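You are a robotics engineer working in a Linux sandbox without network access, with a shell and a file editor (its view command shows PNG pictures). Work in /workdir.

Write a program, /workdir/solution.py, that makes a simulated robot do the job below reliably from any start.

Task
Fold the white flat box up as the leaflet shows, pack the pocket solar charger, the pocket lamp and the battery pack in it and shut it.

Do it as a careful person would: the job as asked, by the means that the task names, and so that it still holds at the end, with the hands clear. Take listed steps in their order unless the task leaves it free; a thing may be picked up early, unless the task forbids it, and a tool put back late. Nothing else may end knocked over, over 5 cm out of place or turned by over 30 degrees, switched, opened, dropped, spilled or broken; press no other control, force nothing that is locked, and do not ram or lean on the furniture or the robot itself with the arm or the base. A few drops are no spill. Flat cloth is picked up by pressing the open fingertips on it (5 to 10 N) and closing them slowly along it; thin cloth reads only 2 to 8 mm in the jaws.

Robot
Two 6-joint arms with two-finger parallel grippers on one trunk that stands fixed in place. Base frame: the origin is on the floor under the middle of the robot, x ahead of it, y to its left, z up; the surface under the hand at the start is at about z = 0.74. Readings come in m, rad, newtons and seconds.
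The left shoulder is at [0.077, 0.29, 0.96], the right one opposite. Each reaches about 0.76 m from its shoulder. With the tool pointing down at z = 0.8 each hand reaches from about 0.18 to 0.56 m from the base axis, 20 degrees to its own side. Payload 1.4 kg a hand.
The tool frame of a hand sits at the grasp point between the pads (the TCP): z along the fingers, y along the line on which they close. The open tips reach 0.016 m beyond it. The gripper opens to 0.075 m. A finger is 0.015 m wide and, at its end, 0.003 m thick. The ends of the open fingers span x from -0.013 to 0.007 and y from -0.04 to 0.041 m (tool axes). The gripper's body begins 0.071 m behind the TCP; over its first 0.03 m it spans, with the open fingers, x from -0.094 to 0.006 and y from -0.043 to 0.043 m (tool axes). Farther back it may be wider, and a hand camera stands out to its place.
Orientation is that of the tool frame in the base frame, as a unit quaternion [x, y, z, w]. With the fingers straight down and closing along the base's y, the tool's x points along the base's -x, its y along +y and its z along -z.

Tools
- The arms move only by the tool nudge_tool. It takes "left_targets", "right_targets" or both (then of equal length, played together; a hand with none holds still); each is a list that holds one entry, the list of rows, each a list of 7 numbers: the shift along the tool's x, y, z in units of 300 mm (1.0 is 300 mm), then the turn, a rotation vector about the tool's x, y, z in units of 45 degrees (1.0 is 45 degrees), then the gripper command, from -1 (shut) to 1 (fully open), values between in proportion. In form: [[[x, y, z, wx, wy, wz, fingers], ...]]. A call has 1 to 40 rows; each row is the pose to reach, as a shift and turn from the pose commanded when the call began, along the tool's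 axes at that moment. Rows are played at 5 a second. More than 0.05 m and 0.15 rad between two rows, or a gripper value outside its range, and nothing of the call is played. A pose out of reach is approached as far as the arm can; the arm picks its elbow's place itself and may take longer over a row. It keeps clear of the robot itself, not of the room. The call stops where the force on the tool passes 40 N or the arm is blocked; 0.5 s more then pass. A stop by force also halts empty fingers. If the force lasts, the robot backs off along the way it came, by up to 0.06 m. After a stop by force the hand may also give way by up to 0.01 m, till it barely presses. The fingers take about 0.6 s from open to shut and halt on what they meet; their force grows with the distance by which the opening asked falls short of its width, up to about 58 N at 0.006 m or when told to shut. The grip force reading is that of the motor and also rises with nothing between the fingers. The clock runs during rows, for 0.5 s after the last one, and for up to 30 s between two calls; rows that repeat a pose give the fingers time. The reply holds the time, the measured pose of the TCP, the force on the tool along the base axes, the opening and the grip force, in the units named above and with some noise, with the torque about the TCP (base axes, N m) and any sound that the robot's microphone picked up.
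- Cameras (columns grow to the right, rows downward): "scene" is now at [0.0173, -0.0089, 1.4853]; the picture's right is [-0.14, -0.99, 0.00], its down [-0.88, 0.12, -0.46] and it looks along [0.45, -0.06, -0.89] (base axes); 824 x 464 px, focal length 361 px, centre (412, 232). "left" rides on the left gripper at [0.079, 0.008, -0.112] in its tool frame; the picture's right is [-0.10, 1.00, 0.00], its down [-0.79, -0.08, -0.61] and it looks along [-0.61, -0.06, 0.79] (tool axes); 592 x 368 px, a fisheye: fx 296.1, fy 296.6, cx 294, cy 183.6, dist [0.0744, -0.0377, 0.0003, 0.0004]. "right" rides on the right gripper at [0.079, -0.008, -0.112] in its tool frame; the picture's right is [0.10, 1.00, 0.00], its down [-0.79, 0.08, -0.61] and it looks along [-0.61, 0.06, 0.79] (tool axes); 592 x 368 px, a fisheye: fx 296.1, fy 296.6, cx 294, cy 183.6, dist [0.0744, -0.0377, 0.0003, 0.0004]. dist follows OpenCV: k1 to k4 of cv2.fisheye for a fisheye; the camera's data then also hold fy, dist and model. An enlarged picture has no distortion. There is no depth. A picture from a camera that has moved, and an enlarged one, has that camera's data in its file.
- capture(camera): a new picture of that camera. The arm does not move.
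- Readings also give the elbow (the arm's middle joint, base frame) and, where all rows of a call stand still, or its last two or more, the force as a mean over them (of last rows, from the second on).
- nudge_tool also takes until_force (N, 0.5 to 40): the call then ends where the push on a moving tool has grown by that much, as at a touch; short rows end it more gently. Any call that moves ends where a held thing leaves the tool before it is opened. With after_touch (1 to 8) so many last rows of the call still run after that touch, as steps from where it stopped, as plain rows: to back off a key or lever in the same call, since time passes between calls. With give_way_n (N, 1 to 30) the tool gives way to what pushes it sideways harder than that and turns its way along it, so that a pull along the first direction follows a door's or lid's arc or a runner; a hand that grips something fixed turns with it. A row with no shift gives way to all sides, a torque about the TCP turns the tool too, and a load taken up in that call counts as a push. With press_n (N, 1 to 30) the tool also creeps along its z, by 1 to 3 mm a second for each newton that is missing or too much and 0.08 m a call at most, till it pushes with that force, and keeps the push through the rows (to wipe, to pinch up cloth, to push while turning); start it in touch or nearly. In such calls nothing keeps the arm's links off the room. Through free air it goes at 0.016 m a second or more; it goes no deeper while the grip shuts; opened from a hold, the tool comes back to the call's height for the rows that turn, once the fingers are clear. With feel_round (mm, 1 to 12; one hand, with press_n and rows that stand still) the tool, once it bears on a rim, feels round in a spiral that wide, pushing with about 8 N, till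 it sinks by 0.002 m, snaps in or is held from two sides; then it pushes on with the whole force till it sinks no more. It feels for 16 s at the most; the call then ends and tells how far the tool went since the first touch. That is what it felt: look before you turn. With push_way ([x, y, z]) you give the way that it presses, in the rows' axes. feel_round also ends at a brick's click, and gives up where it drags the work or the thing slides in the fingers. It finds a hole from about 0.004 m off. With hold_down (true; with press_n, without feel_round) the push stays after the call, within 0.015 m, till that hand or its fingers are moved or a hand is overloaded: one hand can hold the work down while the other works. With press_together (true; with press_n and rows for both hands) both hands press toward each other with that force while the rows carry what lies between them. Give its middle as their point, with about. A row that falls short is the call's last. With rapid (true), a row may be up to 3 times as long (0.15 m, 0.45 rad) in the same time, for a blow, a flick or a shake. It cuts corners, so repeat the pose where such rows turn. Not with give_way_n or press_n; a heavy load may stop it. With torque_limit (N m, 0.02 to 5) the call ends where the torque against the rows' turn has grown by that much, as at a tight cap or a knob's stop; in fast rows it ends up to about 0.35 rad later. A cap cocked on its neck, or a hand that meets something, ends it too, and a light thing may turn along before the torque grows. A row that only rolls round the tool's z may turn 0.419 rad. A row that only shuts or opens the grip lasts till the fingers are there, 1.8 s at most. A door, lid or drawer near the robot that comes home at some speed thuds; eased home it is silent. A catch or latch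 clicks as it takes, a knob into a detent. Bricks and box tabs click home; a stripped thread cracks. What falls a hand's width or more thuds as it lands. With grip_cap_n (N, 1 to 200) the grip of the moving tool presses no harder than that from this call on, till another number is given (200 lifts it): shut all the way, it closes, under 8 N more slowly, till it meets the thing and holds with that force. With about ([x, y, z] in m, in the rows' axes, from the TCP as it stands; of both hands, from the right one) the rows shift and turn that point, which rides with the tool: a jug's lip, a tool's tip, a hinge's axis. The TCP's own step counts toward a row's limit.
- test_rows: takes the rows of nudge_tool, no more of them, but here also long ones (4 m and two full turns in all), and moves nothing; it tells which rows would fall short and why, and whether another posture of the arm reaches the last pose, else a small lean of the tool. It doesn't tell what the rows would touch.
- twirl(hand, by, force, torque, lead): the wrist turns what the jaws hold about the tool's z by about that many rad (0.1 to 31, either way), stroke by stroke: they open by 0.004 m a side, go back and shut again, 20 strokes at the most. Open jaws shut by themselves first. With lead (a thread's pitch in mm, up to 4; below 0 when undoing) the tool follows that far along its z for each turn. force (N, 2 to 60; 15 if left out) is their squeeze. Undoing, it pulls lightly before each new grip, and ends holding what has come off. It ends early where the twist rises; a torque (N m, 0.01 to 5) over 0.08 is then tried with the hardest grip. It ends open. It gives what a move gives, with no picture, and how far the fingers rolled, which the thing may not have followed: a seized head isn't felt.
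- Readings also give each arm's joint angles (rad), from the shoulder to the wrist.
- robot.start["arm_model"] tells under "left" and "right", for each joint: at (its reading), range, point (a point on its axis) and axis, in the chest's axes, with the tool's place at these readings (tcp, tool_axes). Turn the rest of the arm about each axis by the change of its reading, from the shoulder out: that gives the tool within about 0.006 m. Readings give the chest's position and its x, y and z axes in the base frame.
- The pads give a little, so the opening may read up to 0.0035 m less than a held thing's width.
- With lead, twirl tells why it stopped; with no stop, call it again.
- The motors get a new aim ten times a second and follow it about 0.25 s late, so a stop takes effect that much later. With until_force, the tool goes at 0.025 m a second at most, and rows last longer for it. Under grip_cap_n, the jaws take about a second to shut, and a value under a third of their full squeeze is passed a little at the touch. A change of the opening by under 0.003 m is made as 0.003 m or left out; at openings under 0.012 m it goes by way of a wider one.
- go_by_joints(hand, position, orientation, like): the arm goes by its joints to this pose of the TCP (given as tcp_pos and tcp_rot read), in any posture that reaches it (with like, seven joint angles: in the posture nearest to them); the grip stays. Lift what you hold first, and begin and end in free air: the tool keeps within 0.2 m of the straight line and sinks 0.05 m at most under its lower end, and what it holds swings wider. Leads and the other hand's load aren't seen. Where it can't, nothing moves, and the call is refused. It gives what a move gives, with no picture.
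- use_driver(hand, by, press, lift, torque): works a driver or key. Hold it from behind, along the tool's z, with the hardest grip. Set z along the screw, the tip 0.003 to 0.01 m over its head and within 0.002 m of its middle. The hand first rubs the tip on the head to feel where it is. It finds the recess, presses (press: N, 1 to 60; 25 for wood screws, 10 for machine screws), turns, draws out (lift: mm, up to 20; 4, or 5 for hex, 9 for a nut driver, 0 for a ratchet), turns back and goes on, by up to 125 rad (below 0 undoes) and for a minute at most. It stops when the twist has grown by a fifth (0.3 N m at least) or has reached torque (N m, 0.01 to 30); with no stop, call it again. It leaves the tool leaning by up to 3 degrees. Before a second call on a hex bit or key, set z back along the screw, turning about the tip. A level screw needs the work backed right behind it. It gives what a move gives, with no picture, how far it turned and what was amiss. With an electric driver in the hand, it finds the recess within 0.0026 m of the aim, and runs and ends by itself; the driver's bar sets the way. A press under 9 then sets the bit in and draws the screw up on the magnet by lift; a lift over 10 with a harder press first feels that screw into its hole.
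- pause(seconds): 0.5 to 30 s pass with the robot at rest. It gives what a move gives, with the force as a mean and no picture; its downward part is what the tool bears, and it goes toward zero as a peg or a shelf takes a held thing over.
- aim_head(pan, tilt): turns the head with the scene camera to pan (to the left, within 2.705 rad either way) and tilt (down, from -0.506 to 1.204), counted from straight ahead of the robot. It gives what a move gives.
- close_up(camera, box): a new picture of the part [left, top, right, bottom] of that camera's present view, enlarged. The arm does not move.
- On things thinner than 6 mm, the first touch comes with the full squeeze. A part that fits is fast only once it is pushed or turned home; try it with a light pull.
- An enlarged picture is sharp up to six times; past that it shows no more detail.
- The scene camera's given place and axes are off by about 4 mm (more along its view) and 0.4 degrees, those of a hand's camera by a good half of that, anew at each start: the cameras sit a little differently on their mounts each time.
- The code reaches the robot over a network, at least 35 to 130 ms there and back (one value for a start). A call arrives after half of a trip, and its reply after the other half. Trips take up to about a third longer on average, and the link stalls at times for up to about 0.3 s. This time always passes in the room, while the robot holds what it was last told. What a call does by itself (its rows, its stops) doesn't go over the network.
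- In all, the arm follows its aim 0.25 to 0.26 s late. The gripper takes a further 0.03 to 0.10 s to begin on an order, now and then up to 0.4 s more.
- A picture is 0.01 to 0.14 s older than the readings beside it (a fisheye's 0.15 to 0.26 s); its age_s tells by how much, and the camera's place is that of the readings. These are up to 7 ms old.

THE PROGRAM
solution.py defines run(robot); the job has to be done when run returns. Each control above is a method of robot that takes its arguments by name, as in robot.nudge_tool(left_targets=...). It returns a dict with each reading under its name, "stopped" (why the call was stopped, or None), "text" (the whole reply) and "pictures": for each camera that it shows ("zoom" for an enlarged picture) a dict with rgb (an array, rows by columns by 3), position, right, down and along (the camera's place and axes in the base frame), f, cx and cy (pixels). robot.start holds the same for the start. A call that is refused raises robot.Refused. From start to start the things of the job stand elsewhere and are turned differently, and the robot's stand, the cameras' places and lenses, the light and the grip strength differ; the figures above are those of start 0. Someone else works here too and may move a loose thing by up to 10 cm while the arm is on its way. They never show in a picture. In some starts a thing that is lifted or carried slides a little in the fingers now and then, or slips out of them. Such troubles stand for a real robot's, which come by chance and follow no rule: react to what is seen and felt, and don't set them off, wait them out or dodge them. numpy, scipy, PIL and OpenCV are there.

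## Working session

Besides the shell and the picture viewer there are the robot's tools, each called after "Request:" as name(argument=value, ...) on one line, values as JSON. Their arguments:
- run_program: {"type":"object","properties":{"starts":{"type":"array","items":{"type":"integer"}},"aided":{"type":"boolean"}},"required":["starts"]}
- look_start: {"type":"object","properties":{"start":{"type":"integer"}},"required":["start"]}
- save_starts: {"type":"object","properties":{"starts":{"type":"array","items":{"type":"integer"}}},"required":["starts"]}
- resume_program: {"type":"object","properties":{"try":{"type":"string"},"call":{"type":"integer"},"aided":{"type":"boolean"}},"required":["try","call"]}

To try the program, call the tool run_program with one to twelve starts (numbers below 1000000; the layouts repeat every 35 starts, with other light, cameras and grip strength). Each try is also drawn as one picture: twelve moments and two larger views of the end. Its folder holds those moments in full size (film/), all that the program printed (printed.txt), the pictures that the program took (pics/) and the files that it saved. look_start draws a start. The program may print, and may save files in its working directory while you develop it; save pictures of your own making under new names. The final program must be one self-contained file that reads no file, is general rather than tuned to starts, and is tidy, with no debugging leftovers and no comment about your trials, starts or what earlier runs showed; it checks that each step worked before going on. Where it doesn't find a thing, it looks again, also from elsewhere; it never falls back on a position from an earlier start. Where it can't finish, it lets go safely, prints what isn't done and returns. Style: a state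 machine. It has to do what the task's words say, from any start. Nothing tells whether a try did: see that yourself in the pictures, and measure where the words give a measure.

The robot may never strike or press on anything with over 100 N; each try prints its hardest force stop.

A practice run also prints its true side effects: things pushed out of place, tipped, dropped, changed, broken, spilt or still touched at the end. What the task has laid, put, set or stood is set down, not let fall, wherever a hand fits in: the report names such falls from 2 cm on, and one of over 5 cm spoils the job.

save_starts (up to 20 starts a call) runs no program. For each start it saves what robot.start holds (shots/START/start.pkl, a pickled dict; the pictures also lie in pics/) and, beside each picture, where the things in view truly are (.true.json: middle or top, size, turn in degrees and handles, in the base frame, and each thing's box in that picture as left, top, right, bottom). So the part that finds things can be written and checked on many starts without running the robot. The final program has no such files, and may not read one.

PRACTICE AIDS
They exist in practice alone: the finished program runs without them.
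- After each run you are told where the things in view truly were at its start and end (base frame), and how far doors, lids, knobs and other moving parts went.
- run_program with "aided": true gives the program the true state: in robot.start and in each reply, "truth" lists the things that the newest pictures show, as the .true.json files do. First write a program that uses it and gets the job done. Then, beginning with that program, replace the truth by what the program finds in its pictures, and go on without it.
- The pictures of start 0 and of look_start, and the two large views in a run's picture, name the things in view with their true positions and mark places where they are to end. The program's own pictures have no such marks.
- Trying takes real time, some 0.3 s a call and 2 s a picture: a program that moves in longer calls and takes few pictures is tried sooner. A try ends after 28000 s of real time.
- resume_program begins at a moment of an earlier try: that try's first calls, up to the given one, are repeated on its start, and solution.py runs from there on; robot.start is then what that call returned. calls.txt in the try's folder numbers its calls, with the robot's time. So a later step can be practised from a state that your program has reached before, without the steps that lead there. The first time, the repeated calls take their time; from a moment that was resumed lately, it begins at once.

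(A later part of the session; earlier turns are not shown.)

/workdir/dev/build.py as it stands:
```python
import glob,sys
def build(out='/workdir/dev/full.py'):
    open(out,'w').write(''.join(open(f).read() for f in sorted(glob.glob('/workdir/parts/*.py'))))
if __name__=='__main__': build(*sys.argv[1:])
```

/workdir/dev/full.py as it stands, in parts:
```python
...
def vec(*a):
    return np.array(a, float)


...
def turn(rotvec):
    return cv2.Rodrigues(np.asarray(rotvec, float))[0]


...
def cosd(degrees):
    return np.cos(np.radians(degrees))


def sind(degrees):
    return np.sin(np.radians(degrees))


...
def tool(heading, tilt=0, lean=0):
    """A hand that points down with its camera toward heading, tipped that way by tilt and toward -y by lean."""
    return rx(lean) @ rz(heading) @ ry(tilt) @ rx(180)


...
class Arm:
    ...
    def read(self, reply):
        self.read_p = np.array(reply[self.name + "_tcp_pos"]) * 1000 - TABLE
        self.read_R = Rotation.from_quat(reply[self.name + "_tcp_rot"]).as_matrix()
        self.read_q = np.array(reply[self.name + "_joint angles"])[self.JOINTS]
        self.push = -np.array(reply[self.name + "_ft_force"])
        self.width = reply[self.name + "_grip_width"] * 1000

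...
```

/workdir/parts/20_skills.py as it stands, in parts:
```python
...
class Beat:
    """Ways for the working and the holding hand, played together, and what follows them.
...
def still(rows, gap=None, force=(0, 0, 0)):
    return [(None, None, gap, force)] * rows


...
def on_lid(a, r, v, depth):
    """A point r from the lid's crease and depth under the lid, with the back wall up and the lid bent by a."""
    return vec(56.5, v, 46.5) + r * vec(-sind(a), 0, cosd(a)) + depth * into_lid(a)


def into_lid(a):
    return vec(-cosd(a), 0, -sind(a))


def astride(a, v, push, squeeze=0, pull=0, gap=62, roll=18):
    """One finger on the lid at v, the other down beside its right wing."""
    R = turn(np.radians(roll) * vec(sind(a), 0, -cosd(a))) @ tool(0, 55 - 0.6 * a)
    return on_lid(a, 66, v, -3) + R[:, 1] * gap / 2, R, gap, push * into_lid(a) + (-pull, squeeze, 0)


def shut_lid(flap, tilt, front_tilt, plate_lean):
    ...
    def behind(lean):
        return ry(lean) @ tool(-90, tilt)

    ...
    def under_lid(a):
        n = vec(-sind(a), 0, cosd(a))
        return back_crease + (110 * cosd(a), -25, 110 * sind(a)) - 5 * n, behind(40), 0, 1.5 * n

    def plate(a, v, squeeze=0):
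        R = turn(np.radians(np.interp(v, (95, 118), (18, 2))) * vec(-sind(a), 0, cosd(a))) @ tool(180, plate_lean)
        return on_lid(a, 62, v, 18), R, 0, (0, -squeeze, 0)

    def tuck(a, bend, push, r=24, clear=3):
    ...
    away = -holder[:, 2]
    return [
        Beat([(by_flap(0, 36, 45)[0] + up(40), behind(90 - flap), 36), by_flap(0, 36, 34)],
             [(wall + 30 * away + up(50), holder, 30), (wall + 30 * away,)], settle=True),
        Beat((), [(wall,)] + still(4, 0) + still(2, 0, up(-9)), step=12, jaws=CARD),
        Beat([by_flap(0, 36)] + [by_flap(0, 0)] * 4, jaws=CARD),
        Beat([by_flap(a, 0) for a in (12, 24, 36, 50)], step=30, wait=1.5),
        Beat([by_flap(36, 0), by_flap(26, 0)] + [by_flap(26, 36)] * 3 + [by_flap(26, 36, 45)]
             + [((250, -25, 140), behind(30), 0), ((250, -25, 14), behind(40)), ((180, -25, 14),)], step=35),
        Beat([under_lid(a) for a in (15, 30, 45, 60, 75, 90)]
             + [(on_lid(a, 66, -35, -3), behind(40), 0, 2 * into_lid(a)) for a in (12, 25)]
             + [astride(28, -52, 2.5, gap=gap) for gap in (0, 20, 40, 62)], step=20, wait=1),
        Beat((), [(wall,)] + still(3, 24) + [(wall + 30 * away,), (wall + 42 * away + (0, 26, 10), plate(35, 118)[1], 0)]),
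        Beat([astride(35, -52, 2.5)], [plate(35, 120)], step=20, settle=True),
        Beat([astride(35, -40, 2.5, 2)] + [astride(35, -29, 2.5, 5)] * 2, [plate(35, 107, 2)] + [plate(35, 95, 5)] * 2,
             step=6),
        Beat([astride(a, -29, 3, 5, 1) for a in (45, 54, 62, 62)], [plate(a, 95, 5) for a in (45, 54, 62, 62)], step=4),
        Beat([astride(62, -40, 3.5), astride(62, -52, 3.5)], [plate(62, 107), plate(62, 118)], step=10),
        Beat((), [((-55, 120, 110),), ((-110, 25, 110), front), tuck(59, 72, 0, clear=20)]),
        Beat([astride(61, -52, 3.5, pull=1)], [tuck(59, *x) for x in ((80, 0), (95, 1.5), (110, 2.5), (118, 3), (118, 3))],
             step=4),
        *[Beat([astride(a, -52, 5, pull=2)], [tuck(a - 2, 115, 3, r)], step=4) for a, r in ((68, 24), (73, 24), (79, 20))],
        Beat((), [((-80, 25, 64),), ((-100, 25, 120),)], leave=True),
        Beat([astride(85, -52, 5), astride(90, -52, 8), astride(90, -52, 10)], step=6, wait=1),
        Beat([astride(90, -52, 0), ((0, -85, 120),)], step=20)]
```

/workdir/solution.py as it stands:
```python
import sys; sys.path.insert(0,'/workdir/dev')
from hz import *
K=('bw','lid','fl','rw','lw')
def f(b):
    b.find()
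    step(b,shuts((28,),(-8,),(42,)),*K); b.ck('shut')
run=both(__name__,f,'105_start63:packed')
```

View /workdir/runs/107_start63/film.png

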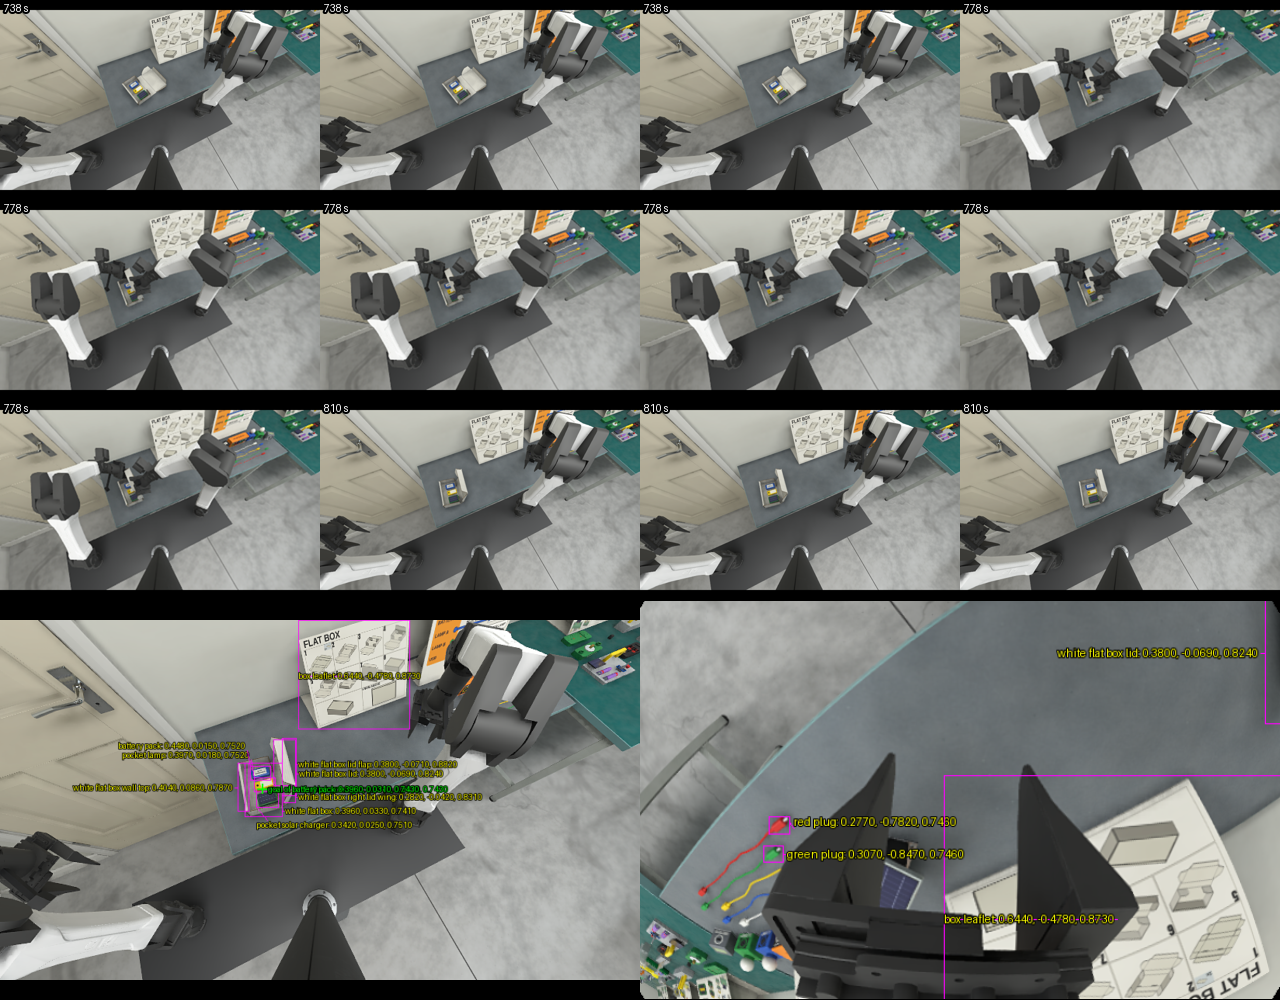

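```bash
cd /workdir; ls runs/107_start63/film; tail -32 runs/107_start63/calls.txt | cut -c1-150; grep -n "lid" runs/081_start63/printed.txt | tail -32 | cut -c1-200
```

```text
00_738s.png
01_738s.png
02_738s.png
03_778s.png
04_778s.png
05_778s.png
06_778s.png
07_778s.png
08_778s.png
09_810s.png
10_810s.png
11_810s.png
326 737.6 s close_up
327 741.5 s nudge_tool
328 746.5 s nudge_tool
329 747.6 s nudge_tool
330 748.4 s nudge_tool
331 749.1 s nudge_tool
332 752.3 s nudge_tool
333 754.4 s nudge_tool
334 756.6 s nudge_tool
335 758.6 s pause
336 763.7 s nudge_tool
337 769.7 s nudge_tool
338 771.2 s pause
339 773.6 s nudge_tool
340 774.8 s nudge_tool
341 775.6 s nudge_tool
342 776.4 s nudge_tool
343 778.1 s nudge_tool
344 780.7 s nudge_tool
345 782.1 s nudge_tool
346 785.9 s nudge_tool
347 788.8 s nudge_tool
348 790.2 s nudge_tool
349 791.4 s nudge_tool
350 792.3 s nudge_tool
351 793.5 s nudge_tool
352 798.0 s nudge_tool
353 799.4 s nudge_tool
354 800.9 s pause
355 802.9 s nudge_tool
356 809.9 s nudge_tool
357 809.9 s close_up
1:top (189 -2 13) F (-1 1 -3) bw 0 lid -0 fl 139 
2:rest (209 -0 21) F (-0 -3 -3) bw 0 lid -0 fl 80 
4:under (192 -3 18) F (-8 1 -2) bw 13 lid -0 fl 71 
5:up (33 -37 106) F (-2 0 -1) bw 91 lid 16 fl 71 box (-4 -1 2) -1 0
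6:V (8 -80 99) F (1 -2 -0) bw 91 lid 34 fl 71 
7:by (6 126 86) F (1 2 0) bw 91 lid 34 fl 71 
9:in (4 103 89) F (0 -8 -1) bw 90 lid 32 fl 71 box (-6 9 3) -2 1
10:45 (-8 102 78) F (-0 -5 0) bw 91 lid 40 fl 71 box (-5 8 3) -3 1
11:54 (-14 102 68) F (1 -5 0) bw 91 lid 46 fl 71 box (-5 8 1) -3 0
12:62 (-21 101 59) F (2 -5 0) bw 91 lid 53 fl 71 box (-5 8 2) -3 0
13:out (-11 -74 75) F (-1 -2 -2) bw 91 lid 55 fl 71 box (-5 7 1) -3 0
15:80 (-51 24 85) F (1 0 -1) bw 91 lid 57 fl 73 
16:95 (-47 24 80) F (1 -0 -0) bw 91 lid 58 fl 86 
17:110 (-41 24 77) F (3 -0 -1) bw 91 lid 58 fl 102 
18:118 (-37 26 78) F (4 0 0) bw 90 lid 58 fl 112 
19:68 (-40 25 67) F (3 0 -0) bw 91 lid 66 fl 113 
20:73 (-42 25 59) F (3 1 -1) bw 91 lid 70 fl 113 
21:78 (-43 25 55) F (1 -1 0) bw 91 lid 73 fl 113 
22:away (-81 23 63) F (-0 0 0) bw 91 lid 73 fl 99 
24:F5 (-11 -83 43) F (-2 1 -2) bw 90 lid 82 fl 96 
25:F8 (-11 -84 31) F (0 -1 -3) bw 90 lid 92 fl 88 
26:off (2 -86 120) F (-0 -1 0) bw 90 lid 92 fl 88 
27:fw 89 wt 88 iw 91 rfe 90 rs 91 lfe 90 bw 90 ls 90 rbe 90 lbe 97 lid 92 rw 88 lw 88 fl 88
```

```bash
cd /workdir; python3 - <<'E'
s=open('parts/20_skills.py').read()
s=s.replace("(110 * cosd(a), -25, 110 * sind(a))","(110 * cosd(a), -50, 110 * sind(a))")
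s=s.replace("[((250, -25, 140), behind(30), 0), ((250, -25, 14), behind(40)), ((180, -25, 14),)]","[((250, -50, 140), behind(30), 0), ((250, -50, 14), behind(40)), ((180, -50, 14),)]")
s=s.replace('''             + [(on_lid(a, 66, -35, -3), behind(40), 0, 2 * into_lid(a)) for a in (12, 25)]
             + [astride(28, -52, 2.5, gap=gap) for gap in (0, 20, 40, 62)], step=20, wait=1),
''','''             + [(on_lid(12, 66, -50, -3), behind(40), 0, 2 * into_lid(12))], step=20),
        Beat([astride(24, -52, 2, gap=gap, roll=-6) for gap in (0, 20, 40, 62)], step=20),
        Beat([astride(28, -52, 2.5)], wait=1),
''')
open('parts/20_skills.py','w').write(s)
E
python3 dev/build.py; python3 solution.py
```

```text
choose (-1, 'right', 28, -8, 42) 19
  ! call 339 arms 23
dry end 351 seconds 68.0
```

Request:
resume_program(try="105_start63", call=326, aided=true)

```text
start 63: the program ran to its end; ended at 812 s after 34 calls; force stops 0; side effects: none; picture: runs/108_start63/film.png
truly, at the start (base frame, m): white flat box middle [0.378, -0.088, 0.741], turned -90.0 degrees; pocket solar charger middle [0.356, 0.105, 0.748], turned 56.0 degrees; white flat box inside top [0.38, -0.088, 0.743], turned -90.0 degrees; pocket lamp middle [0.453, 0.107, 0.749], turned -126.0 degrees; battery pack middle [0.548, 0.113, 0.749], turned -26.0 degrees; white flat box front wall middle [0.299, -0.088, 0.741], turned to -0.0 degrees (shut 90.0, open 0.0); white flat box wall top middle [0.273, -0.088, 0.741], turned to -0.0 degrees (shut 90.0, open 0.0); white flat box inner wall middle [0.248, -0.088, 0.741], turned to -0.0 degrees (shut 90.0, open 0.0); white flat box right front ear middle [0.297, -0.207, 0.741], turned to -0.0 degrees (shut 90.0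, open 0.0); white flat box right side middle [0.378, -0.207, 0.741], turned to 0.0 degrees (shut 90.0, open 0.0); white flat box left front ear middle [0.297, 0.031, 0.741], turned to -0.0 degrees (shut 90.0, open 0.0); white flat box back wall middle [0.458, -0.088, 0.741], turned to -0.0 degrees (shut 90.0, open 0.0); white flat box left side middle [0.378, 0.031, 0.741], turned to 0.0 degrees (shut 90.0, open 0.0); white flat box right back ear middle [0.457, -0.207, 0.741], turned to 0.0 degrees (shut 90.0, open 0.0); white flat box left back ear middle [0.457, 0.031, 0.741], turned to 0.0 degrees (shut 90.0, open 0.0); white flat box lid middle [0.532, -0.088, 0.741], turned to -0.0 degrees (shut 90.0, open 0.0)
truly, at the end (base frame, m): white flat box middle [0.413, -0.006, 0.741], turned -178.0 degrees; pocket solar charger middle [0.363, -0.024, 0.751], turned 4.0 degrees; white flat box inside top [0.413, -0.008, 0.743], turned -178.0 degrees; pocket lamp middle [0.419, -0.021, 0.752], turned -177.0 degrees; battery pack middle [0.47, -0.017, 0.752], turned -180.0 degrees; red plug middle [0.277, -0.782, 0.746], turned 0.0 degrees; white flat box right lid wing middle [0.312, -0.092, 0.831], turned to 43.8 degrees (shut 90.0, open 0.0); box leaflet middle [0.644, -0.478, 0.873], turned -90.0 degrees; white flat box lid flap middle [0.416, -0.09, 0.885], turned to 76.2 degrees (shut 90.0, open 0.0); white flat box lid middle [0.416, -0.099, 0.827], turned to 31.0 degrees (shut 90.0, open 0.0); green plug middle [0.307, -0.847, 0.746], turned 0.0 degrees; white flat box right back ear middle [0.343, -0.063, 0.765], turned to 87.9 degrees (shut 90.0, open 0.0)
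truly, parts that move: white flat box front wall turns from 90 (shut) to 0 (open) degrees: -0 at the start, -0 to 89.4 on the way, 89.4 at the end; white flat box wall top turns from 90 (shut) to 0 (open) degrees: -0 at the start, -0 to 81.1 on the way, 81.1 at the end; white flat box inner wall turns from 90 (shut) to 0 (open) degrees: -0 at the start, -0 to 97.9 on the way, 97.9 at the end; white flat box right front ear turns from 90 (shut) to 0 (open) degrees: -0 at the start, -0 to 89.9 on the way, 89.9 at the end; white flat box right side turns from 90 (shut) to 0 (open) degrees: 0 at the start, 0 to 89 on the way, 88.6 at the end; white flat box left front ear turns from 90 (shut) to 0 (open) degrees: -0 at the start, -0 to -0 on the way, -0 at the end; white flat box back wall turns from 90 (shut) to 0 (open) degrees: -0 at the start, -0 to 90.7 on the way, 73.1 at the end; white flat box left side turns from 90 (shut) to 0 (open) degrees: 0 at the start, 0 to 90.3 on the way, 90.3 at the end
4 31) F(-1 -1 -10) w2.0 r(214 -1 50) F(-0 -1 0) w36.2 bw 0 lid 0 fl 78 rw 55 lw 55 box (1 -2 1) 0 0
 2 t754 l(-17 94 32) F(-1 -2 -9) w2.0 r(209 -2 17) F(-0 1 -3) w2.0 bw 0 lid -0 fl 78 rw 55 lw 55 box (1 -2 1) 0 0
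 3 t758 l(-17 94 32) F(-0 -0 -10) w2.0 r(141 -1 127) F(-2 1 1) w2.0 bw 42 lid 12 fl 74 rw 55 lw 55 box (1 -2 2) 0 0
 4 t763 l(-17 94 32) F(-1 -0 -9) w2.0 r(188 -47 14) F(-3 0 0) w0.0 bw 18 lid 1 fl 76 rw 55 lw 55 box (1 -2 1) 0 0
 5 t766 l(-17 94 32) F(-0 -1 -9) w2.0 r(47 -49 111) F(-2 1 0) w0.0 bw 91 lid 11 fl 76 rw 55 lw 55 box (0 -3 1) 0 0
 6 t770 l(-17 94 32) F(1 -1 -9) w2.0 r(37 -82 109) F(-2 -3 -0) w62.4 bw 91 lid 21 fl 76 rw 55 lw 55 box (0 -3 1) 0 0
 7 t773 l(-17 94 31) F(0 -0 -10) w2.0 r(22 -81 103) F(-3 -1 -1) w62.6 bw 91 lid 24 fl 76 rw 55 lw 55 box (0 -3 1) 0 0
 8 t775 l(-53 116 65) F(2 2 1) w1.6 r(20 -83 102) F(-1 -1 -0) w62.4 bw 91 lid 18 fl 76 rw 55 lw 55 box (-29 16 12) -2 11
 STOP 342 stopped in row 3 (left hand): the held thing left the tool; the commanded pose is now the 
 9 t779 l(7 121 87) F(1 1 0) w0.0 r(16 -80 96) F(-0 0 1) w62.4 bw 84 lid 14 fl 76 rw 55 lw 55 box (-19 19 1) -14 0
 10 t780 l(2 89 83) F(1 -6 1) w0.0 r(9 -52 104) F(-2 6 -2) w62.8 bw 84 lid 14 fl 72 rw 59 lw 55 box (-19 18 3) -14 1
 11 t783 l(-20 96 54) F(1 -7 2) w0.0 r(-13 -46 90) F(-4 9 -8) w63.2 bw 84 lid 37 fl 69 rw 68 lw 55 box (-15 18 1) -17 0
 12 t784 l(-7 119 60) F(-2 -2 0) w0.0 r(-7 -72 77) F(-2 -1 -1) w62.6 bw 84 lid 35 fl 70 rw 56 lw 55 box (-15 18 1) -17 0
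 13 t788 l(-63 24 99) F(1 0 -0) w0.0 r(-7 -72 77) F(-1 -1 -2) w62.6 bw 91 lid 35 fl 70 rw 56 lw 55 box (-15 18 1) -17 0
 14 t791 l(-27 28 81) F(0 0 0) w0.0 r(-10 -75 78) F(-1 -1 -1) w62.4 bw 91 lid 33 fl 70 rw 56 lw 55 box (-17 18 1) -18 0
 15 t792 l(-34 31 69) F(1 -1 0) w0.0 r(-14 -73 73) F(-4 1 -4) w62.6 bw 91 lid 40 fl 72 rw 56 lw 55 box (-17 18 1) -18 0
 16 t794 l(-37 32 61) F(-0 -2 0) w0.0 r(-16 -72 70) F(-3 1 -7) w62.6 bw 91 lid 44 fl 75 rw 56 lw 55 box (-17 18 1) -18 0
 17 t794 l(-39 33 52) F(2 -1 -1) w0.0 r(-17 -71 67) F(-4 6 -9) w62.4 bw 91 lid 48 fl 76 rw 51 lw 55 box (-17 18 1) -18 0
 18 t800 r(-19 -71 65) F(-2 0 -4) w62.6 bw 91 lid 51 fl 76 rw 44 lw 50 box (-17 18 1) -18 0
 19 t803 r(-18 -69 56) F(-0 1 -14) w62.8 bw 91 lid 60 fl 76 rw 29 lw 50 box (-17 18 1) -18 0
 20 t805 r(2 -82 123) F(-0 1 1) w62.4 bw 73 lid 39 fl 76 rw 44 lw 50 box (-17 18 1) -19 0
end t0  fw 89 wt 81 iw 98 rfe 90 rs 89 lfe 90 bw 73 ls 90 rbe 88 lbe 88 lid 31 rw 44 lw 50 fl 76 box (-8 22 1) -13 0
CK shut call 360
```

```bash
cd /workdir; python3 - <<'E'
s=open('parts/20_skills.py').read()
s=s.replace('''[(wall + 30 * away,), (wall + 42 * away + (0, 26, 10), plate(35, 118)[1], 0)]),
''','''[(wall + 30 * away,), ((-50, 118, 76), plate(35, 118)[1])]),
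        Beat((), [((-50, 124, 80), None, 0)] * 2),
''')
open('parts/20_skills.py','w').write(s)
E
python3 dev/build.py; python3 solution.py
```

```text
choose (-1, 'right', 28, -8, 42) 19
  ! call 340 arms 23
dry end 352 seconds 69.0
```

Request:
resume_program(try="105_start63", call=326, aided=true)

```text
start 63: the program ran to its end; ended at 813 s after 34 calls; force stops 0; side effects: none; picture: runs/109_start63/film.png
truly, at the start (base frame, m): white flat box middle [0.378, -0.088, 0.741], turned -90.0 degrees; pocket solar charger middle [0.356, 0.105, 0.748], turned 56.0 degrees; white flat box inside top [0.38, -0.088, 0.743], turned -90.0 degrees; pocket lamp middle [0.453, 0.107, 0.749], turned -126.0 degrees; battery pack middle [0.548, 0.113, 0.749], turned -26.0 degrees; white flat box front wall middle [0.299, -0.088, 0.741], turned to -0.0 degrees (shut 90.0, open 0.0); white flat box wall top middle [0.273, -0.088, 0.741], turned to -0.0 degrees (shut 90.0, open 0.0); white flat box inner wall middle [0.248, -0.088, 0.741], turned to -0.0 degrees (shut 90.0, open 0.0); white flat box right front ear middle [0.297, -0.207, 0.741], turned to -0.0 degrees (shut 90.0, open 0.0); white flat box right side middle [0.378, -0.207, 0.741], turned to 0.0 degrees (shut 90.0, open 0.0); white flat box left front ear middle [0.297, 0.031, 0.741], turned to -0.0 degrees (shut 90.0, open 0.0); white flat box back wall middle [0.458, -0.088, 0.741], turned to -0.0 degrees (shut 90.0, open 0.0); white flat box left side middle [0.378, 0.031, 0.741], turned to 0.0 degrees (shut 90.0, open 0.0); white flat box right back ear middle [0.457, -0.207, 0.741], turned to 0.0 degrees (shut 90.0, open 0.0); white flat box left back ear middle [0.457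, 0.031, 0.741], turned to 0.0 degrees (shut 90.0, open 0.0); white flat box lid middle [0.532, -0.088, 0.741], turned to -0.0 degrees (shut 90.0, open 0.0)
truly, at the end (base frame, m): white flat box middle [0.398, -0.007, 0.741], turned -175.0 degrees; pocket solar charger middle [0.346, -0.022, 0.751], turned 6.0 degrees; battery pack middle [0.451, -0.01, 0.752], turned -175.0 degrees; red plug middle [0.277, -0.782, 0.746], turned 0.0 degrees; box leaflet middle [0.644, -0.478, 0.873], turned -90.0 degrees; green plug middle [0.307, -0.847, 0.746], turned 0.0 degrees; white flat box right back ear middle [0.331, -0.067, 0.764], turned to 88.9 degrees (shut 90.0, open 0.0)
truly, parts that move: white flat box front wall turns from 90 (shut) to 0 (open) degrees: -0 at the start, -0 to 89.4 on the way, 89.4 at the end; white flat box wall top turns from 90 (shut) to 0 (open) degrees: -0 at the start, -0 to 81.1 on the way, 81.1 at the end; white flat box inner wall turns from 90 (shut) to 0 (open) degrees: -0 at the start, -0 to 97.9 on the way, 97.9 at the end; white flat box right front ear turns from 90 (shut) to 0 (open) degrees: -0 at the start, -0 to 89.6 on the way, 89.6 at the end; white flat box right side turns from 90 (shut) to 0 (open) degrees: 0 at the start, 0 to 89 on the way, 88.7 at the end; white flat box left front ear turns from 90 (shut) to 0 (open) degrees: -0 at the start, -0 to -0 on the way, -0 at the end; white flat box back wall turns from 90 (shut) to 0 (open) degrees: -0 at the start, -0 to 90.6 on the way, 82.7 at the end; white flat box left side turns from 90 (shut) to 0 (open) degrees: 0 at the start, 0 to 90.2 on the way, 89.7 at the end
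-1, 'right', 28, -8, 42) 19
 0 t749 l(-39 96 52) F(0 0 0) w30.4 r(214 -0 51) F(0 0 0) w36.2 bw 0 lid 0 fl 78 rw 55 lw 55 
 1 t752 l(-18 97 32) F(-1 -2 -8) w2.0 r(215 -0 51) F(-0 -0 -0) w36.2 bw 0 lid 0 fl 78 rw 55 lw 55 
 2 t754 l(-17 97 32) F(-1 -0 -8) w2.0 r(210 -1 23) F(-1 2 -7) w2.0 bw 0 lid -0 fl 78 rw 55 lw 55 
 3 t758 l(-17 97 32) F(0 -1 -9) w2.0 r(141 -0 128) F(-2 1 1) w2.0 bw 40 lid 12 fl 76 rw 55 lw 55 
 4 t763 l(-18 97 32) F(-0 -1 -7) w2.0 r(188 -47 14) F(-3 0 0) w0.0 bw 17 lid 1 fl 78 rw 55 lw 55 
 5 t766 l(-18 97 32) F(-2 -1 -8) w2.0 r(46 -49 112) F(-2 1 -2) w0.0 bw 91 lid 11 fl 78 rw 55 lw 55 
 6 t770 l(-18 96 32) F(0 -1 -9) w2.0 r(37 -82 108) F(-2 -1 -1) w62.4 bw 91 lid 22 fl 78 rw 55 lw 55 
 7 t773 l(-18 96 32) F(-0 -0 -10) w2.0 r(21 -81 102) F(-1 -1 -0) w62.6 bw 91 lid 24 fl 78 rw 55 lw 55 
 8 t775 l(-52 119 77) F(1 0 1) w24.0 r(21 -81 102) F(-2 -0 -1) w62.4 bw 91 lid 24 fl 78 rw 55 lw 55 
 9 t776 l(-52 125 80) F(0 0 0) w0.0 r(21 -81 102) F(-2 -1 -0) w62.4 bw 91 lid 24 fl 78 rw 55 lw 55 
 10 t779 l(6 120 87) F(0 -0 0) w0.0 r(15 -80 97) F(-1 0 -0) w62.4 bw 91 lid 27 fl 78 rw 55 lw 55 box (-4 -2 1) -3 0
 11 t781 l(6 98 87) F(2 -7 -0) w0.0 r(11 -58 98) F(-2 7 -3) w62.8 bw 90 lid 23 fl 78 rw 70 lw 103 box (-11 9 2) -9 0
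 12 t783 l(-22 96 52) F(4 -7 1) w0.0 r(-8 -54 80) F(-5 7 -7) w62.8 bw 90 lid 45 fl 76 rw 84 lw 100 box (-12 8 1) -8 0
 13 t785 l(-6 119 60) F(-0 -0 0) w0.0 r(-8 -71 75) F(-0 -2 -1) w62.6 bw 91 lid 47 fl 76 rw 84 lw 86 box (-12 7 1) -9 0
 14 t788 l(-62 25 99) F(1 1 0) w0.0 r(-8 -72 75) F(-1 -2 -2) w62.6 bw 91 lid 47 fl 76 rw 84 lw 86 box (-12 7 1) -9 0
 15 t792 l(-33 28 79) F(3 -1 -1) w0.0 r(-9 -73 75) F(-1 -1 -1) w62.6 bw 91 lid 47 fl 126 rw 84 lw 86 box (-12 7 1) -10 0
 16 t793 l(-35 29 68) F(1 -2 -1) w0.0 r(-13 -73 68) F(-4 -1 -3) w62.8 bw 91 lid 54 fl 129 rw 86 lw 87 box (-11 7 1) -10 0
 17 t794 l(-37 29 59) F(2 1 -1) w0.0 r(-16 -72 62) F(-3 -1 -3) w62.8 bw 91 lid 60 fl 130 rw 86 lw 87 box (-11 7 1) -10 0
 18 t795 l(-39 29 53) F(2 -1 2) w0.0 r(-17 -71 57) F(-3 -1 -5) w62.8 bw 91 lid 65 fl 130 rw 86 lw 87 box (-11 7 1) -10 0
 19 t801 r(-17 -72 57) F(-2 -1 -3) w62.6 bw 91 lid 66 fl 78 rw 86 lw 87 box (-11 7 1) -10 0
 20 t804 r(-18 -75 39) F(1 -1 -7) w62.8 bw 90 lid 82 fl 48 rw 87 lw 87 box (-11 7 1) -10 0
 21 t806 r(-0 -84 118) F(0 -0 -0) w62.4 bw 83 lid 66 fl 63 rw 86 lw 87 box (-11 7 1) -10 0
end t0  fw 89 wt 81 iw 98 rfe 90 rs 89 lfe 90 bw 83 ls 90 rbe 89 lbe 89 lid 66 rw 86 lw 87 fl 63 box (-11 7 1) -10 0
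CK shut call 360
```

```bash
cd /workdir; python3 - <<'E'
s=open('parts/20_skills.py').read()
s=s.replace('''def astride(a, v, push, squeeze=0, pull=0, gap=62, roll=18):
    """One finger on the lid at v, the other down beside its right wing."""
    R = turn(np.radians(roll) * vec(sind(a), 0, -cosd(a))) @ tool(0, 55 - 0.6 * a)
    return on_lid(a, 66, v, -3) + R[:, 1] * gap / 2, R, gap, push * into_lid(a) + (-pull, squeeze, 0)
''','''def down_lid(a):
    return vec(sind(a), 0, -cosd(a))


def astride(a, v, push, squeeze=0, bear=0, gap=62, roll=18):
    """One finger on the lid at v, the other down beside its right wing. Bearing on the crease keeps the tray put."""
    R = turn(np.radians(roll) * down_lid(a)) @ tool(0, 55 - 0.6 * a)
    return on_lid(a, 68, v, -3) + R[:, 1] * gap / 2, R, gap, push * into_lid(a) + bear * down_lid(a) + (0, squeeze, 0)
''')
s=s.replace('''        R = turn(np.radians(np.interp(v, (95, 118), (18, 2))) * vec(-sind(a), 0, cosd(a))) @ tool(180, plate_lean)
        return on_lid(a, 62, v, 18), R, 0, (0, -squeeze, 0)
''','''        R = turn(-np.radians(np.interp(v, (95, 118), (14, 2))) * down_lid(a)) @ tool(180, plate_lean)
        return on_lid(a, 64, v, 16), R, 0, squeeze * ((0, -1, 0) + 0.5 * down_lid(a))
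''')
a=s.index("        Beat([astride(28, -52, 2.5)], wait=1),")
b=s.index("        Beat((), [((-55, 120, 110),)")
s=s[:a]+'''        Beat([astride(30, -52, 2.5, 0, 1)], wait=3),
        Beat([astride(26, -52, 1.5, 0, 1)], [(wall,)] + still(3, 24) + [(wall + 30 * away,), ((-50, 118, 76), plate(26, 118)[1])]),
        Beat((), [((-50, 124, 80), None, 0)] * 2),
        Beat((), [plate(26, 120)], step=20, settle=True),
        Beat([astride(26, -40, 1.5, 2, 1)] + [astride(28, -29, 2, 5, 2)] * 2, [plate(26, 107, 2)] + [plate(28, 95, 5)] * 2,
             step=6),
        *[Beat([astride(a, -29, 3, 5, 2)], [plate(a, 95, 5)], step=4) for a in (36,45,54,62)],
        Beat([astride(62, -40, 3.5), astride(62, -52, 3.5)], [plate(62, 107), plate(62, 118)], step=10),
'''+s[b:]
s=s.replace("astride(61, -52, 3.5, pull=1)","astride(61, -52, 4, 0, -1)").replace("astride(a, -52, 5, pull=2)","astride(a, -52, 5.5, 0, -2)")
open('parts/20_skills.py','w').write(s)
E
python3 dev/build.py; python3 solution.py
```

```text
choose (-1, 'right', 28, -8, 42) 18
  ! call 340 arms 24
dry end 355 seconds 71.6
```

Request:
resume_program(try="105_start63", call=326, aided=true)

```text
start 63: the program ran to its end; ended at 818 s after 37 calls; force stops 0; side effects: none; picture: runs/110_start63/film.png
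truly, at the start (base frame, m): white flat box middle [0.378, -0.088, 0.741], turned -90.0 degrees; pocket solar charger middle [0.356, 0.105, 0.748], turned 56.0 degrees; white flat box inside top [0.38, -0.088, 0.743], turned -90.0 degrees; pocket lamp middle [0.453, 0.107, 0.749], turned -126.0 degrees; battery pack middle [0.548, 0.113, 0.749], turned -26.0 degrees; white flat box front wall middle [0.299, -0.088, 0.741], turned to -0.0 degrees (shut 90.0, open 0.0); white flat box wall top middle [0.273, -0.088, 0.741], turned to -0.0 degrees (shut 90.0, open 0.0); white flat box inner wall middle [0.248, -0.088, 0.741], turned to -0.0 degrees (shut 90.0, open 0.0); white flat box right front ear middle [0.297, -0.207, 0.741], turned to -0.0 degrees (shut 90.0, open 0.0); white flat box right side middle [0.378, -0.207, 0.741], turned to 0.0 degrees (shut 90.0, open 0.0); white flat box left front ear middle [0.297, 0.031, 0.741], turned to -0.0 degrees (shut 90.0, open 0.0); white flat box back wall middle [0.458, -0.088, 0.741], turned to -0.0 degrees (shut 90.0, open 0.0); white flat box left side middle [0.378, 0.031, 0.741], turned to 0.0 degrees (shut 90.0, open 0.0); white flat box right back ear middle [0.457, -0.207, 0.741], turned to 0.0 degrees (shut 90.0, open 0.0); white flat box left back ear middle [0.457, 0.031, 0.741], turned to 0.0 degrees (shut 90.0, open 0.0); white flat box lid middle [0.532, -0.088, 0.741], turned to -0.0 degrees (shut 90.0, open 0.0)
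truly, at the end (base frame, m): white flat box middle [0.39, -0.02, 0.741], turned -168.0 degrees; white flat box inside top [0.391, -0.021, 0.743], turned -168.0 degrees; battery pack middle [0.444, -0.017, 0.752], turned -168.0 degrees; red plug middle [0.277, -0.782, 0.746], turned 0.0 degrees; box leaflet middle [0.644, -0.478, 0.873], turned -90.0 degrees; white flat box right back ear middle [0.332, -0.087, 0.764], turned to 90.0 degrees (shut 90.0, open 0.0); green plug middle [0.307, -0.847, 0.746], turned 0.0 degrees
truly, parts that move: white flat box front wall turns from 90 (shut) to 0 (open) degrees: -0 at the start, -0 to 89.4 on the way, 89.4 at the end; white flat box wall top turns from 90 (shut) to 0 (open) degrees: -0 at the start, -0 to 81.1 on the way, 81.1 at the end; white flat box inner wall turns from 90 (shut) to 0 (open) degrees: -0 at the start, -0 to 97.9 on the way, 97.9 at the end; white flat box right front ear turns from 90 (shut) to 0 (open) degrees: -0 at the start, -0 to 89.6 on the way, 89.6 at the end; white flat box right side turns from 90 (shut) to 0 (open) degrees: 0 at the start, 0 to 89.1 on the way, 89.1 at the end; white flat box left front ear turns from 90 (shut) to 0 (open) degrees: -0 at the start, -0 to -0 on the way, -0 at the end; white flat box back wall turns from 90 (shut) to 0 (open) degrees: -0 at the start, -0 to 90.6 on the way, 90.5 at the end; white flat box left side turns from 90 (shut) to 0 (open) degrees: 0 at the start, 0 to 89.8 on the way, 89.6 at the end
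) F(0 -1 -6) w2.0 r(188 -48 14) F(-1 1 -1) w0.0 bw 17 lid 1 fl 78 rw 55 lw 55 box (0 -2 1) 0 0
 5 t766 l(-19 95 31) F(-0 -0 -8) w2.0 r(46 -50 113) F(-2 -1 1) w0.0 bw 91 lid 11 fl 78 rw 55 lw 55 box (0 -2 1) 0 0
 6 t770 l(-19 94 31) F(1 -0 -9) w2.0 r(37 -83 111) F(-1 -1 0) w62.4 bw 91 lid 21 fl 78 rw 55 lw 55 box (0 -2 1) 0 0
 7 t775 l(-19 94 31) F(1 -0 -9) w2.0 r(22 -83 101) F(-1 -1 -2) w62.6 bw 91 lid 24 fl 78 rw 55 lw 55 box (0 -2 1) 0 0
 8 t778 l(-52 117 76) F(1 0 0) w24.0 r(26 -84 102) F(-1 -0 1) w62.4 bw 91 lid 21 fl 78 rw 55 lw 55 box (0 -3 1) 0 0
 9 t778 l(-53 123 81) F(1 1 -1) w0.0 r(26 -84 102) F(-0 0 -0) w62.4 bw 91 lid 21 fl 78 rw 55 lw 55 box (0 -3 1) 0 0
 10 t781 l(13 120 96) F(2 2 1) w0.0 r(26 -84 102) F(-2 0 -0) w62.4 bw 91 lid 21 fl 78 rw 55 lw 55 box (0 -3 1) 0 0
 11 t783 l(8 86 89) F(1 -7 -2) w0.0 r(26 -59 101) F(-1 5 -2) w62.8 bw 90 lid 23 fl 78 rw 105 lw 106 box (-1 -3 1) -1 0
 12 t784 l(0 85 83) F(2 -3 -1) w0.0 r(19 -59 97) F(-3 5 -5) w62.8 bw 91 lid 28 fl 78 rw 106 lw 106 box (-1 -2 1) -1 0
 13 t786 l(-9 84 73) F(3 -4 -2) w0.0 r(12 -59 91) F(-3 6 -3) w62.8 bw 90 lid 37 fl 77 rw 106 lw 106 box (-1 -2 1) -1 0
 14 t787 l(-14 83 63) F(3 -2 -0) w0.0 r(11 -58 83) F(-3 6 -6) w62.8 bw 90 lid 52 fl 77 rw 107 lw 104 box (-1 -2 1) -1 0
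 15 t788 l(-17 83 55) F(4 -3 -1) w0.0 r(10 -59 77) F(-3 5 -6) w62.8 bw 90 lid 62 fl 77 rw 107 lw 104 box (-1 -2 1) -1 0
 16 t789 l(-10 120 58) F(1 1 0) w0.0 r(-4 -80 73) F(0 -1 -0) w62.4 bw 90 lid 56 fl 77 rw 86 lw 87 box (0 -3 1) -1 0
 17 t793 l(-64 25 99) F(1 1 -0) w0.0 r(-5 -80 73) F(-1 -1 -1) w62.6 bw 91 lid 56 fl 77 rw 86 lw 87 box (0 -3 1) -1 0
 18 t796 l(-35 27 78) F(3 1 -0) w0.0 r(-8 -81 74) F(-2 -0 -1) w62.4 bw 91 lid 57 fl 115 rw 86 lw 87 box (-1 -4 1) -2 0
 19 t798 l(-37 27 67) F(1 0 1) w0.0 r(-12 -81 66) F(-4 0 -1) w62.6 bw 91 lid 63 fl 117 rw 86 lw 87 box (-1 -4 1) -2 0
 20 t799 l(-39 27 59) F(1 1 -1) w0.0 r(-14 -81 60) F(-3 -0 -2) w62.6 bw 91 lid 69 fl 116 rw 87 lw 87 box (-0 -4 1) -2 0
 21 t800 l(-40 27 52) F(2 -0 1) w0.0 r(-14 -81 53) F(-2 -0 -5) w62.4 bw 91 lid 74 fl 117 rw 87 lw 87 box (-0 -4 1) -2 0
 22 t806 r(-15 -81 53) F(-1 -0 -2) w62.6 bw 91 lid 74 fl 99 rw 87 lw 87 box (-0 -4 1) -2 0
 23 t808 r(-14 -83 34) F(-0 -2 -4) w62.8 bw 90 lid 90 fl 90 rw 87 lw 87 box (-0 -4 1) -3 0
 24 t810 r(2 -86 121) F(-0 0 1) w62.4 bw 90 lid 90 fl 90 rw 87 lw 87 box (-0 -4 1) -3 0
end t0  fw 89 wt 81 iw 98 rfe 90 rs 89 lfe 90 bw 90 ls 90 rbe 90 lbe 90 lid 90 rw 87 lw 87 fl 90 box (-0 -4 1) -3 0
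CK shut call 363
```

```bash
cd /workdir; head -12 runs/110_start63/printed.txt | cut -c1-170
```

```text
choose (-1, 'right', 28, -8, 42) 18
 0 t749 l(-39 96 52) F(1 0 -0) w30.4 r(215 -2 49) F(1 1 1) w36.2 bw 0 lid 0 fl 78 rw 55 lw 55 
 1 t752 l(-19 95 31) F(-1 -1 -7) w2.0 r(215 -1 50) F(0 -1 -0) w36.2 bw 0 lid 0 fl 78 rw 55 lw 55 box (1 -2 1) 0 0
 2 t754 l(-19 95 31) F(0 0 -9) w2.0 r(210 -0 22) F(-1 2 -6) w2.0 bw 0 lid -0 fl 78 rw 55 lw 55 box (1 -2 1) 0 0
 3 t758 l(-19 95 31) F(1 -0 -8) w2.0 r(141 -1 128) F(-2 -0 0) w2.0 bw 40 lid 12 fl 76 rw 55 lw 55 box (1 -2 2) 0 0
 4 t764 l(-19 95 31) F(0 -1 -6) w2.0 r(188 -48 14) F(-1 1 -1) w0.0 bw 17 lid 1 fl 78 rw 55 lw 55 box (0 -2 1) 0 0
 5 t766 l(-19 95 31) F(-0 -0 -8) w2.0 r(46 -50 113) F(-2 -1 1) w0.0 bw 91 lid 11 fl 78 rw 55 lw 55 box (0 -2 1) 0 0
 6 t770 l(-19 94 31) F(1 -0 -9) w2.0 r(37 -83 111) F(-1 -1 0) w62.4 bw 91 lid 21 fl 78 rw 55 lw 55 box (0 -2 1) 0 0
 7 t775 l(-19 94 31) F(1 -0 -9) w2.0 r(22 -83 101) F(-1 -1 -2) w62.6 bw 91 lid 24 fl 78 rw 55 lw 55 box (0 -2 1) 0 0
 8 t778 l(-52 117 76) F(1 0 0) w24.0 r(26 -84 102) F(-1 -0 1) w62.4 bw 91 lid 21 fl 78 rw 55 lw 55 box (0 -3 1) 0 0
 9 t778 l(-53 123 81) F(1 1 -1) w0.0 r(26 -84 102) F(-0 0 -0) w62.4 bw 91 lid 21 fl 78 rw 55 lw 55 box (0 -3 1) 0 0
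 10 t781 l(13 120 96) F(2 2 1) w0.0 r(26 -84 102) F(-2 0 -0) w62.4 bw 91 lid 21 fl 78 rw 55 lw 55 box (0 -3 1) 0 0
```

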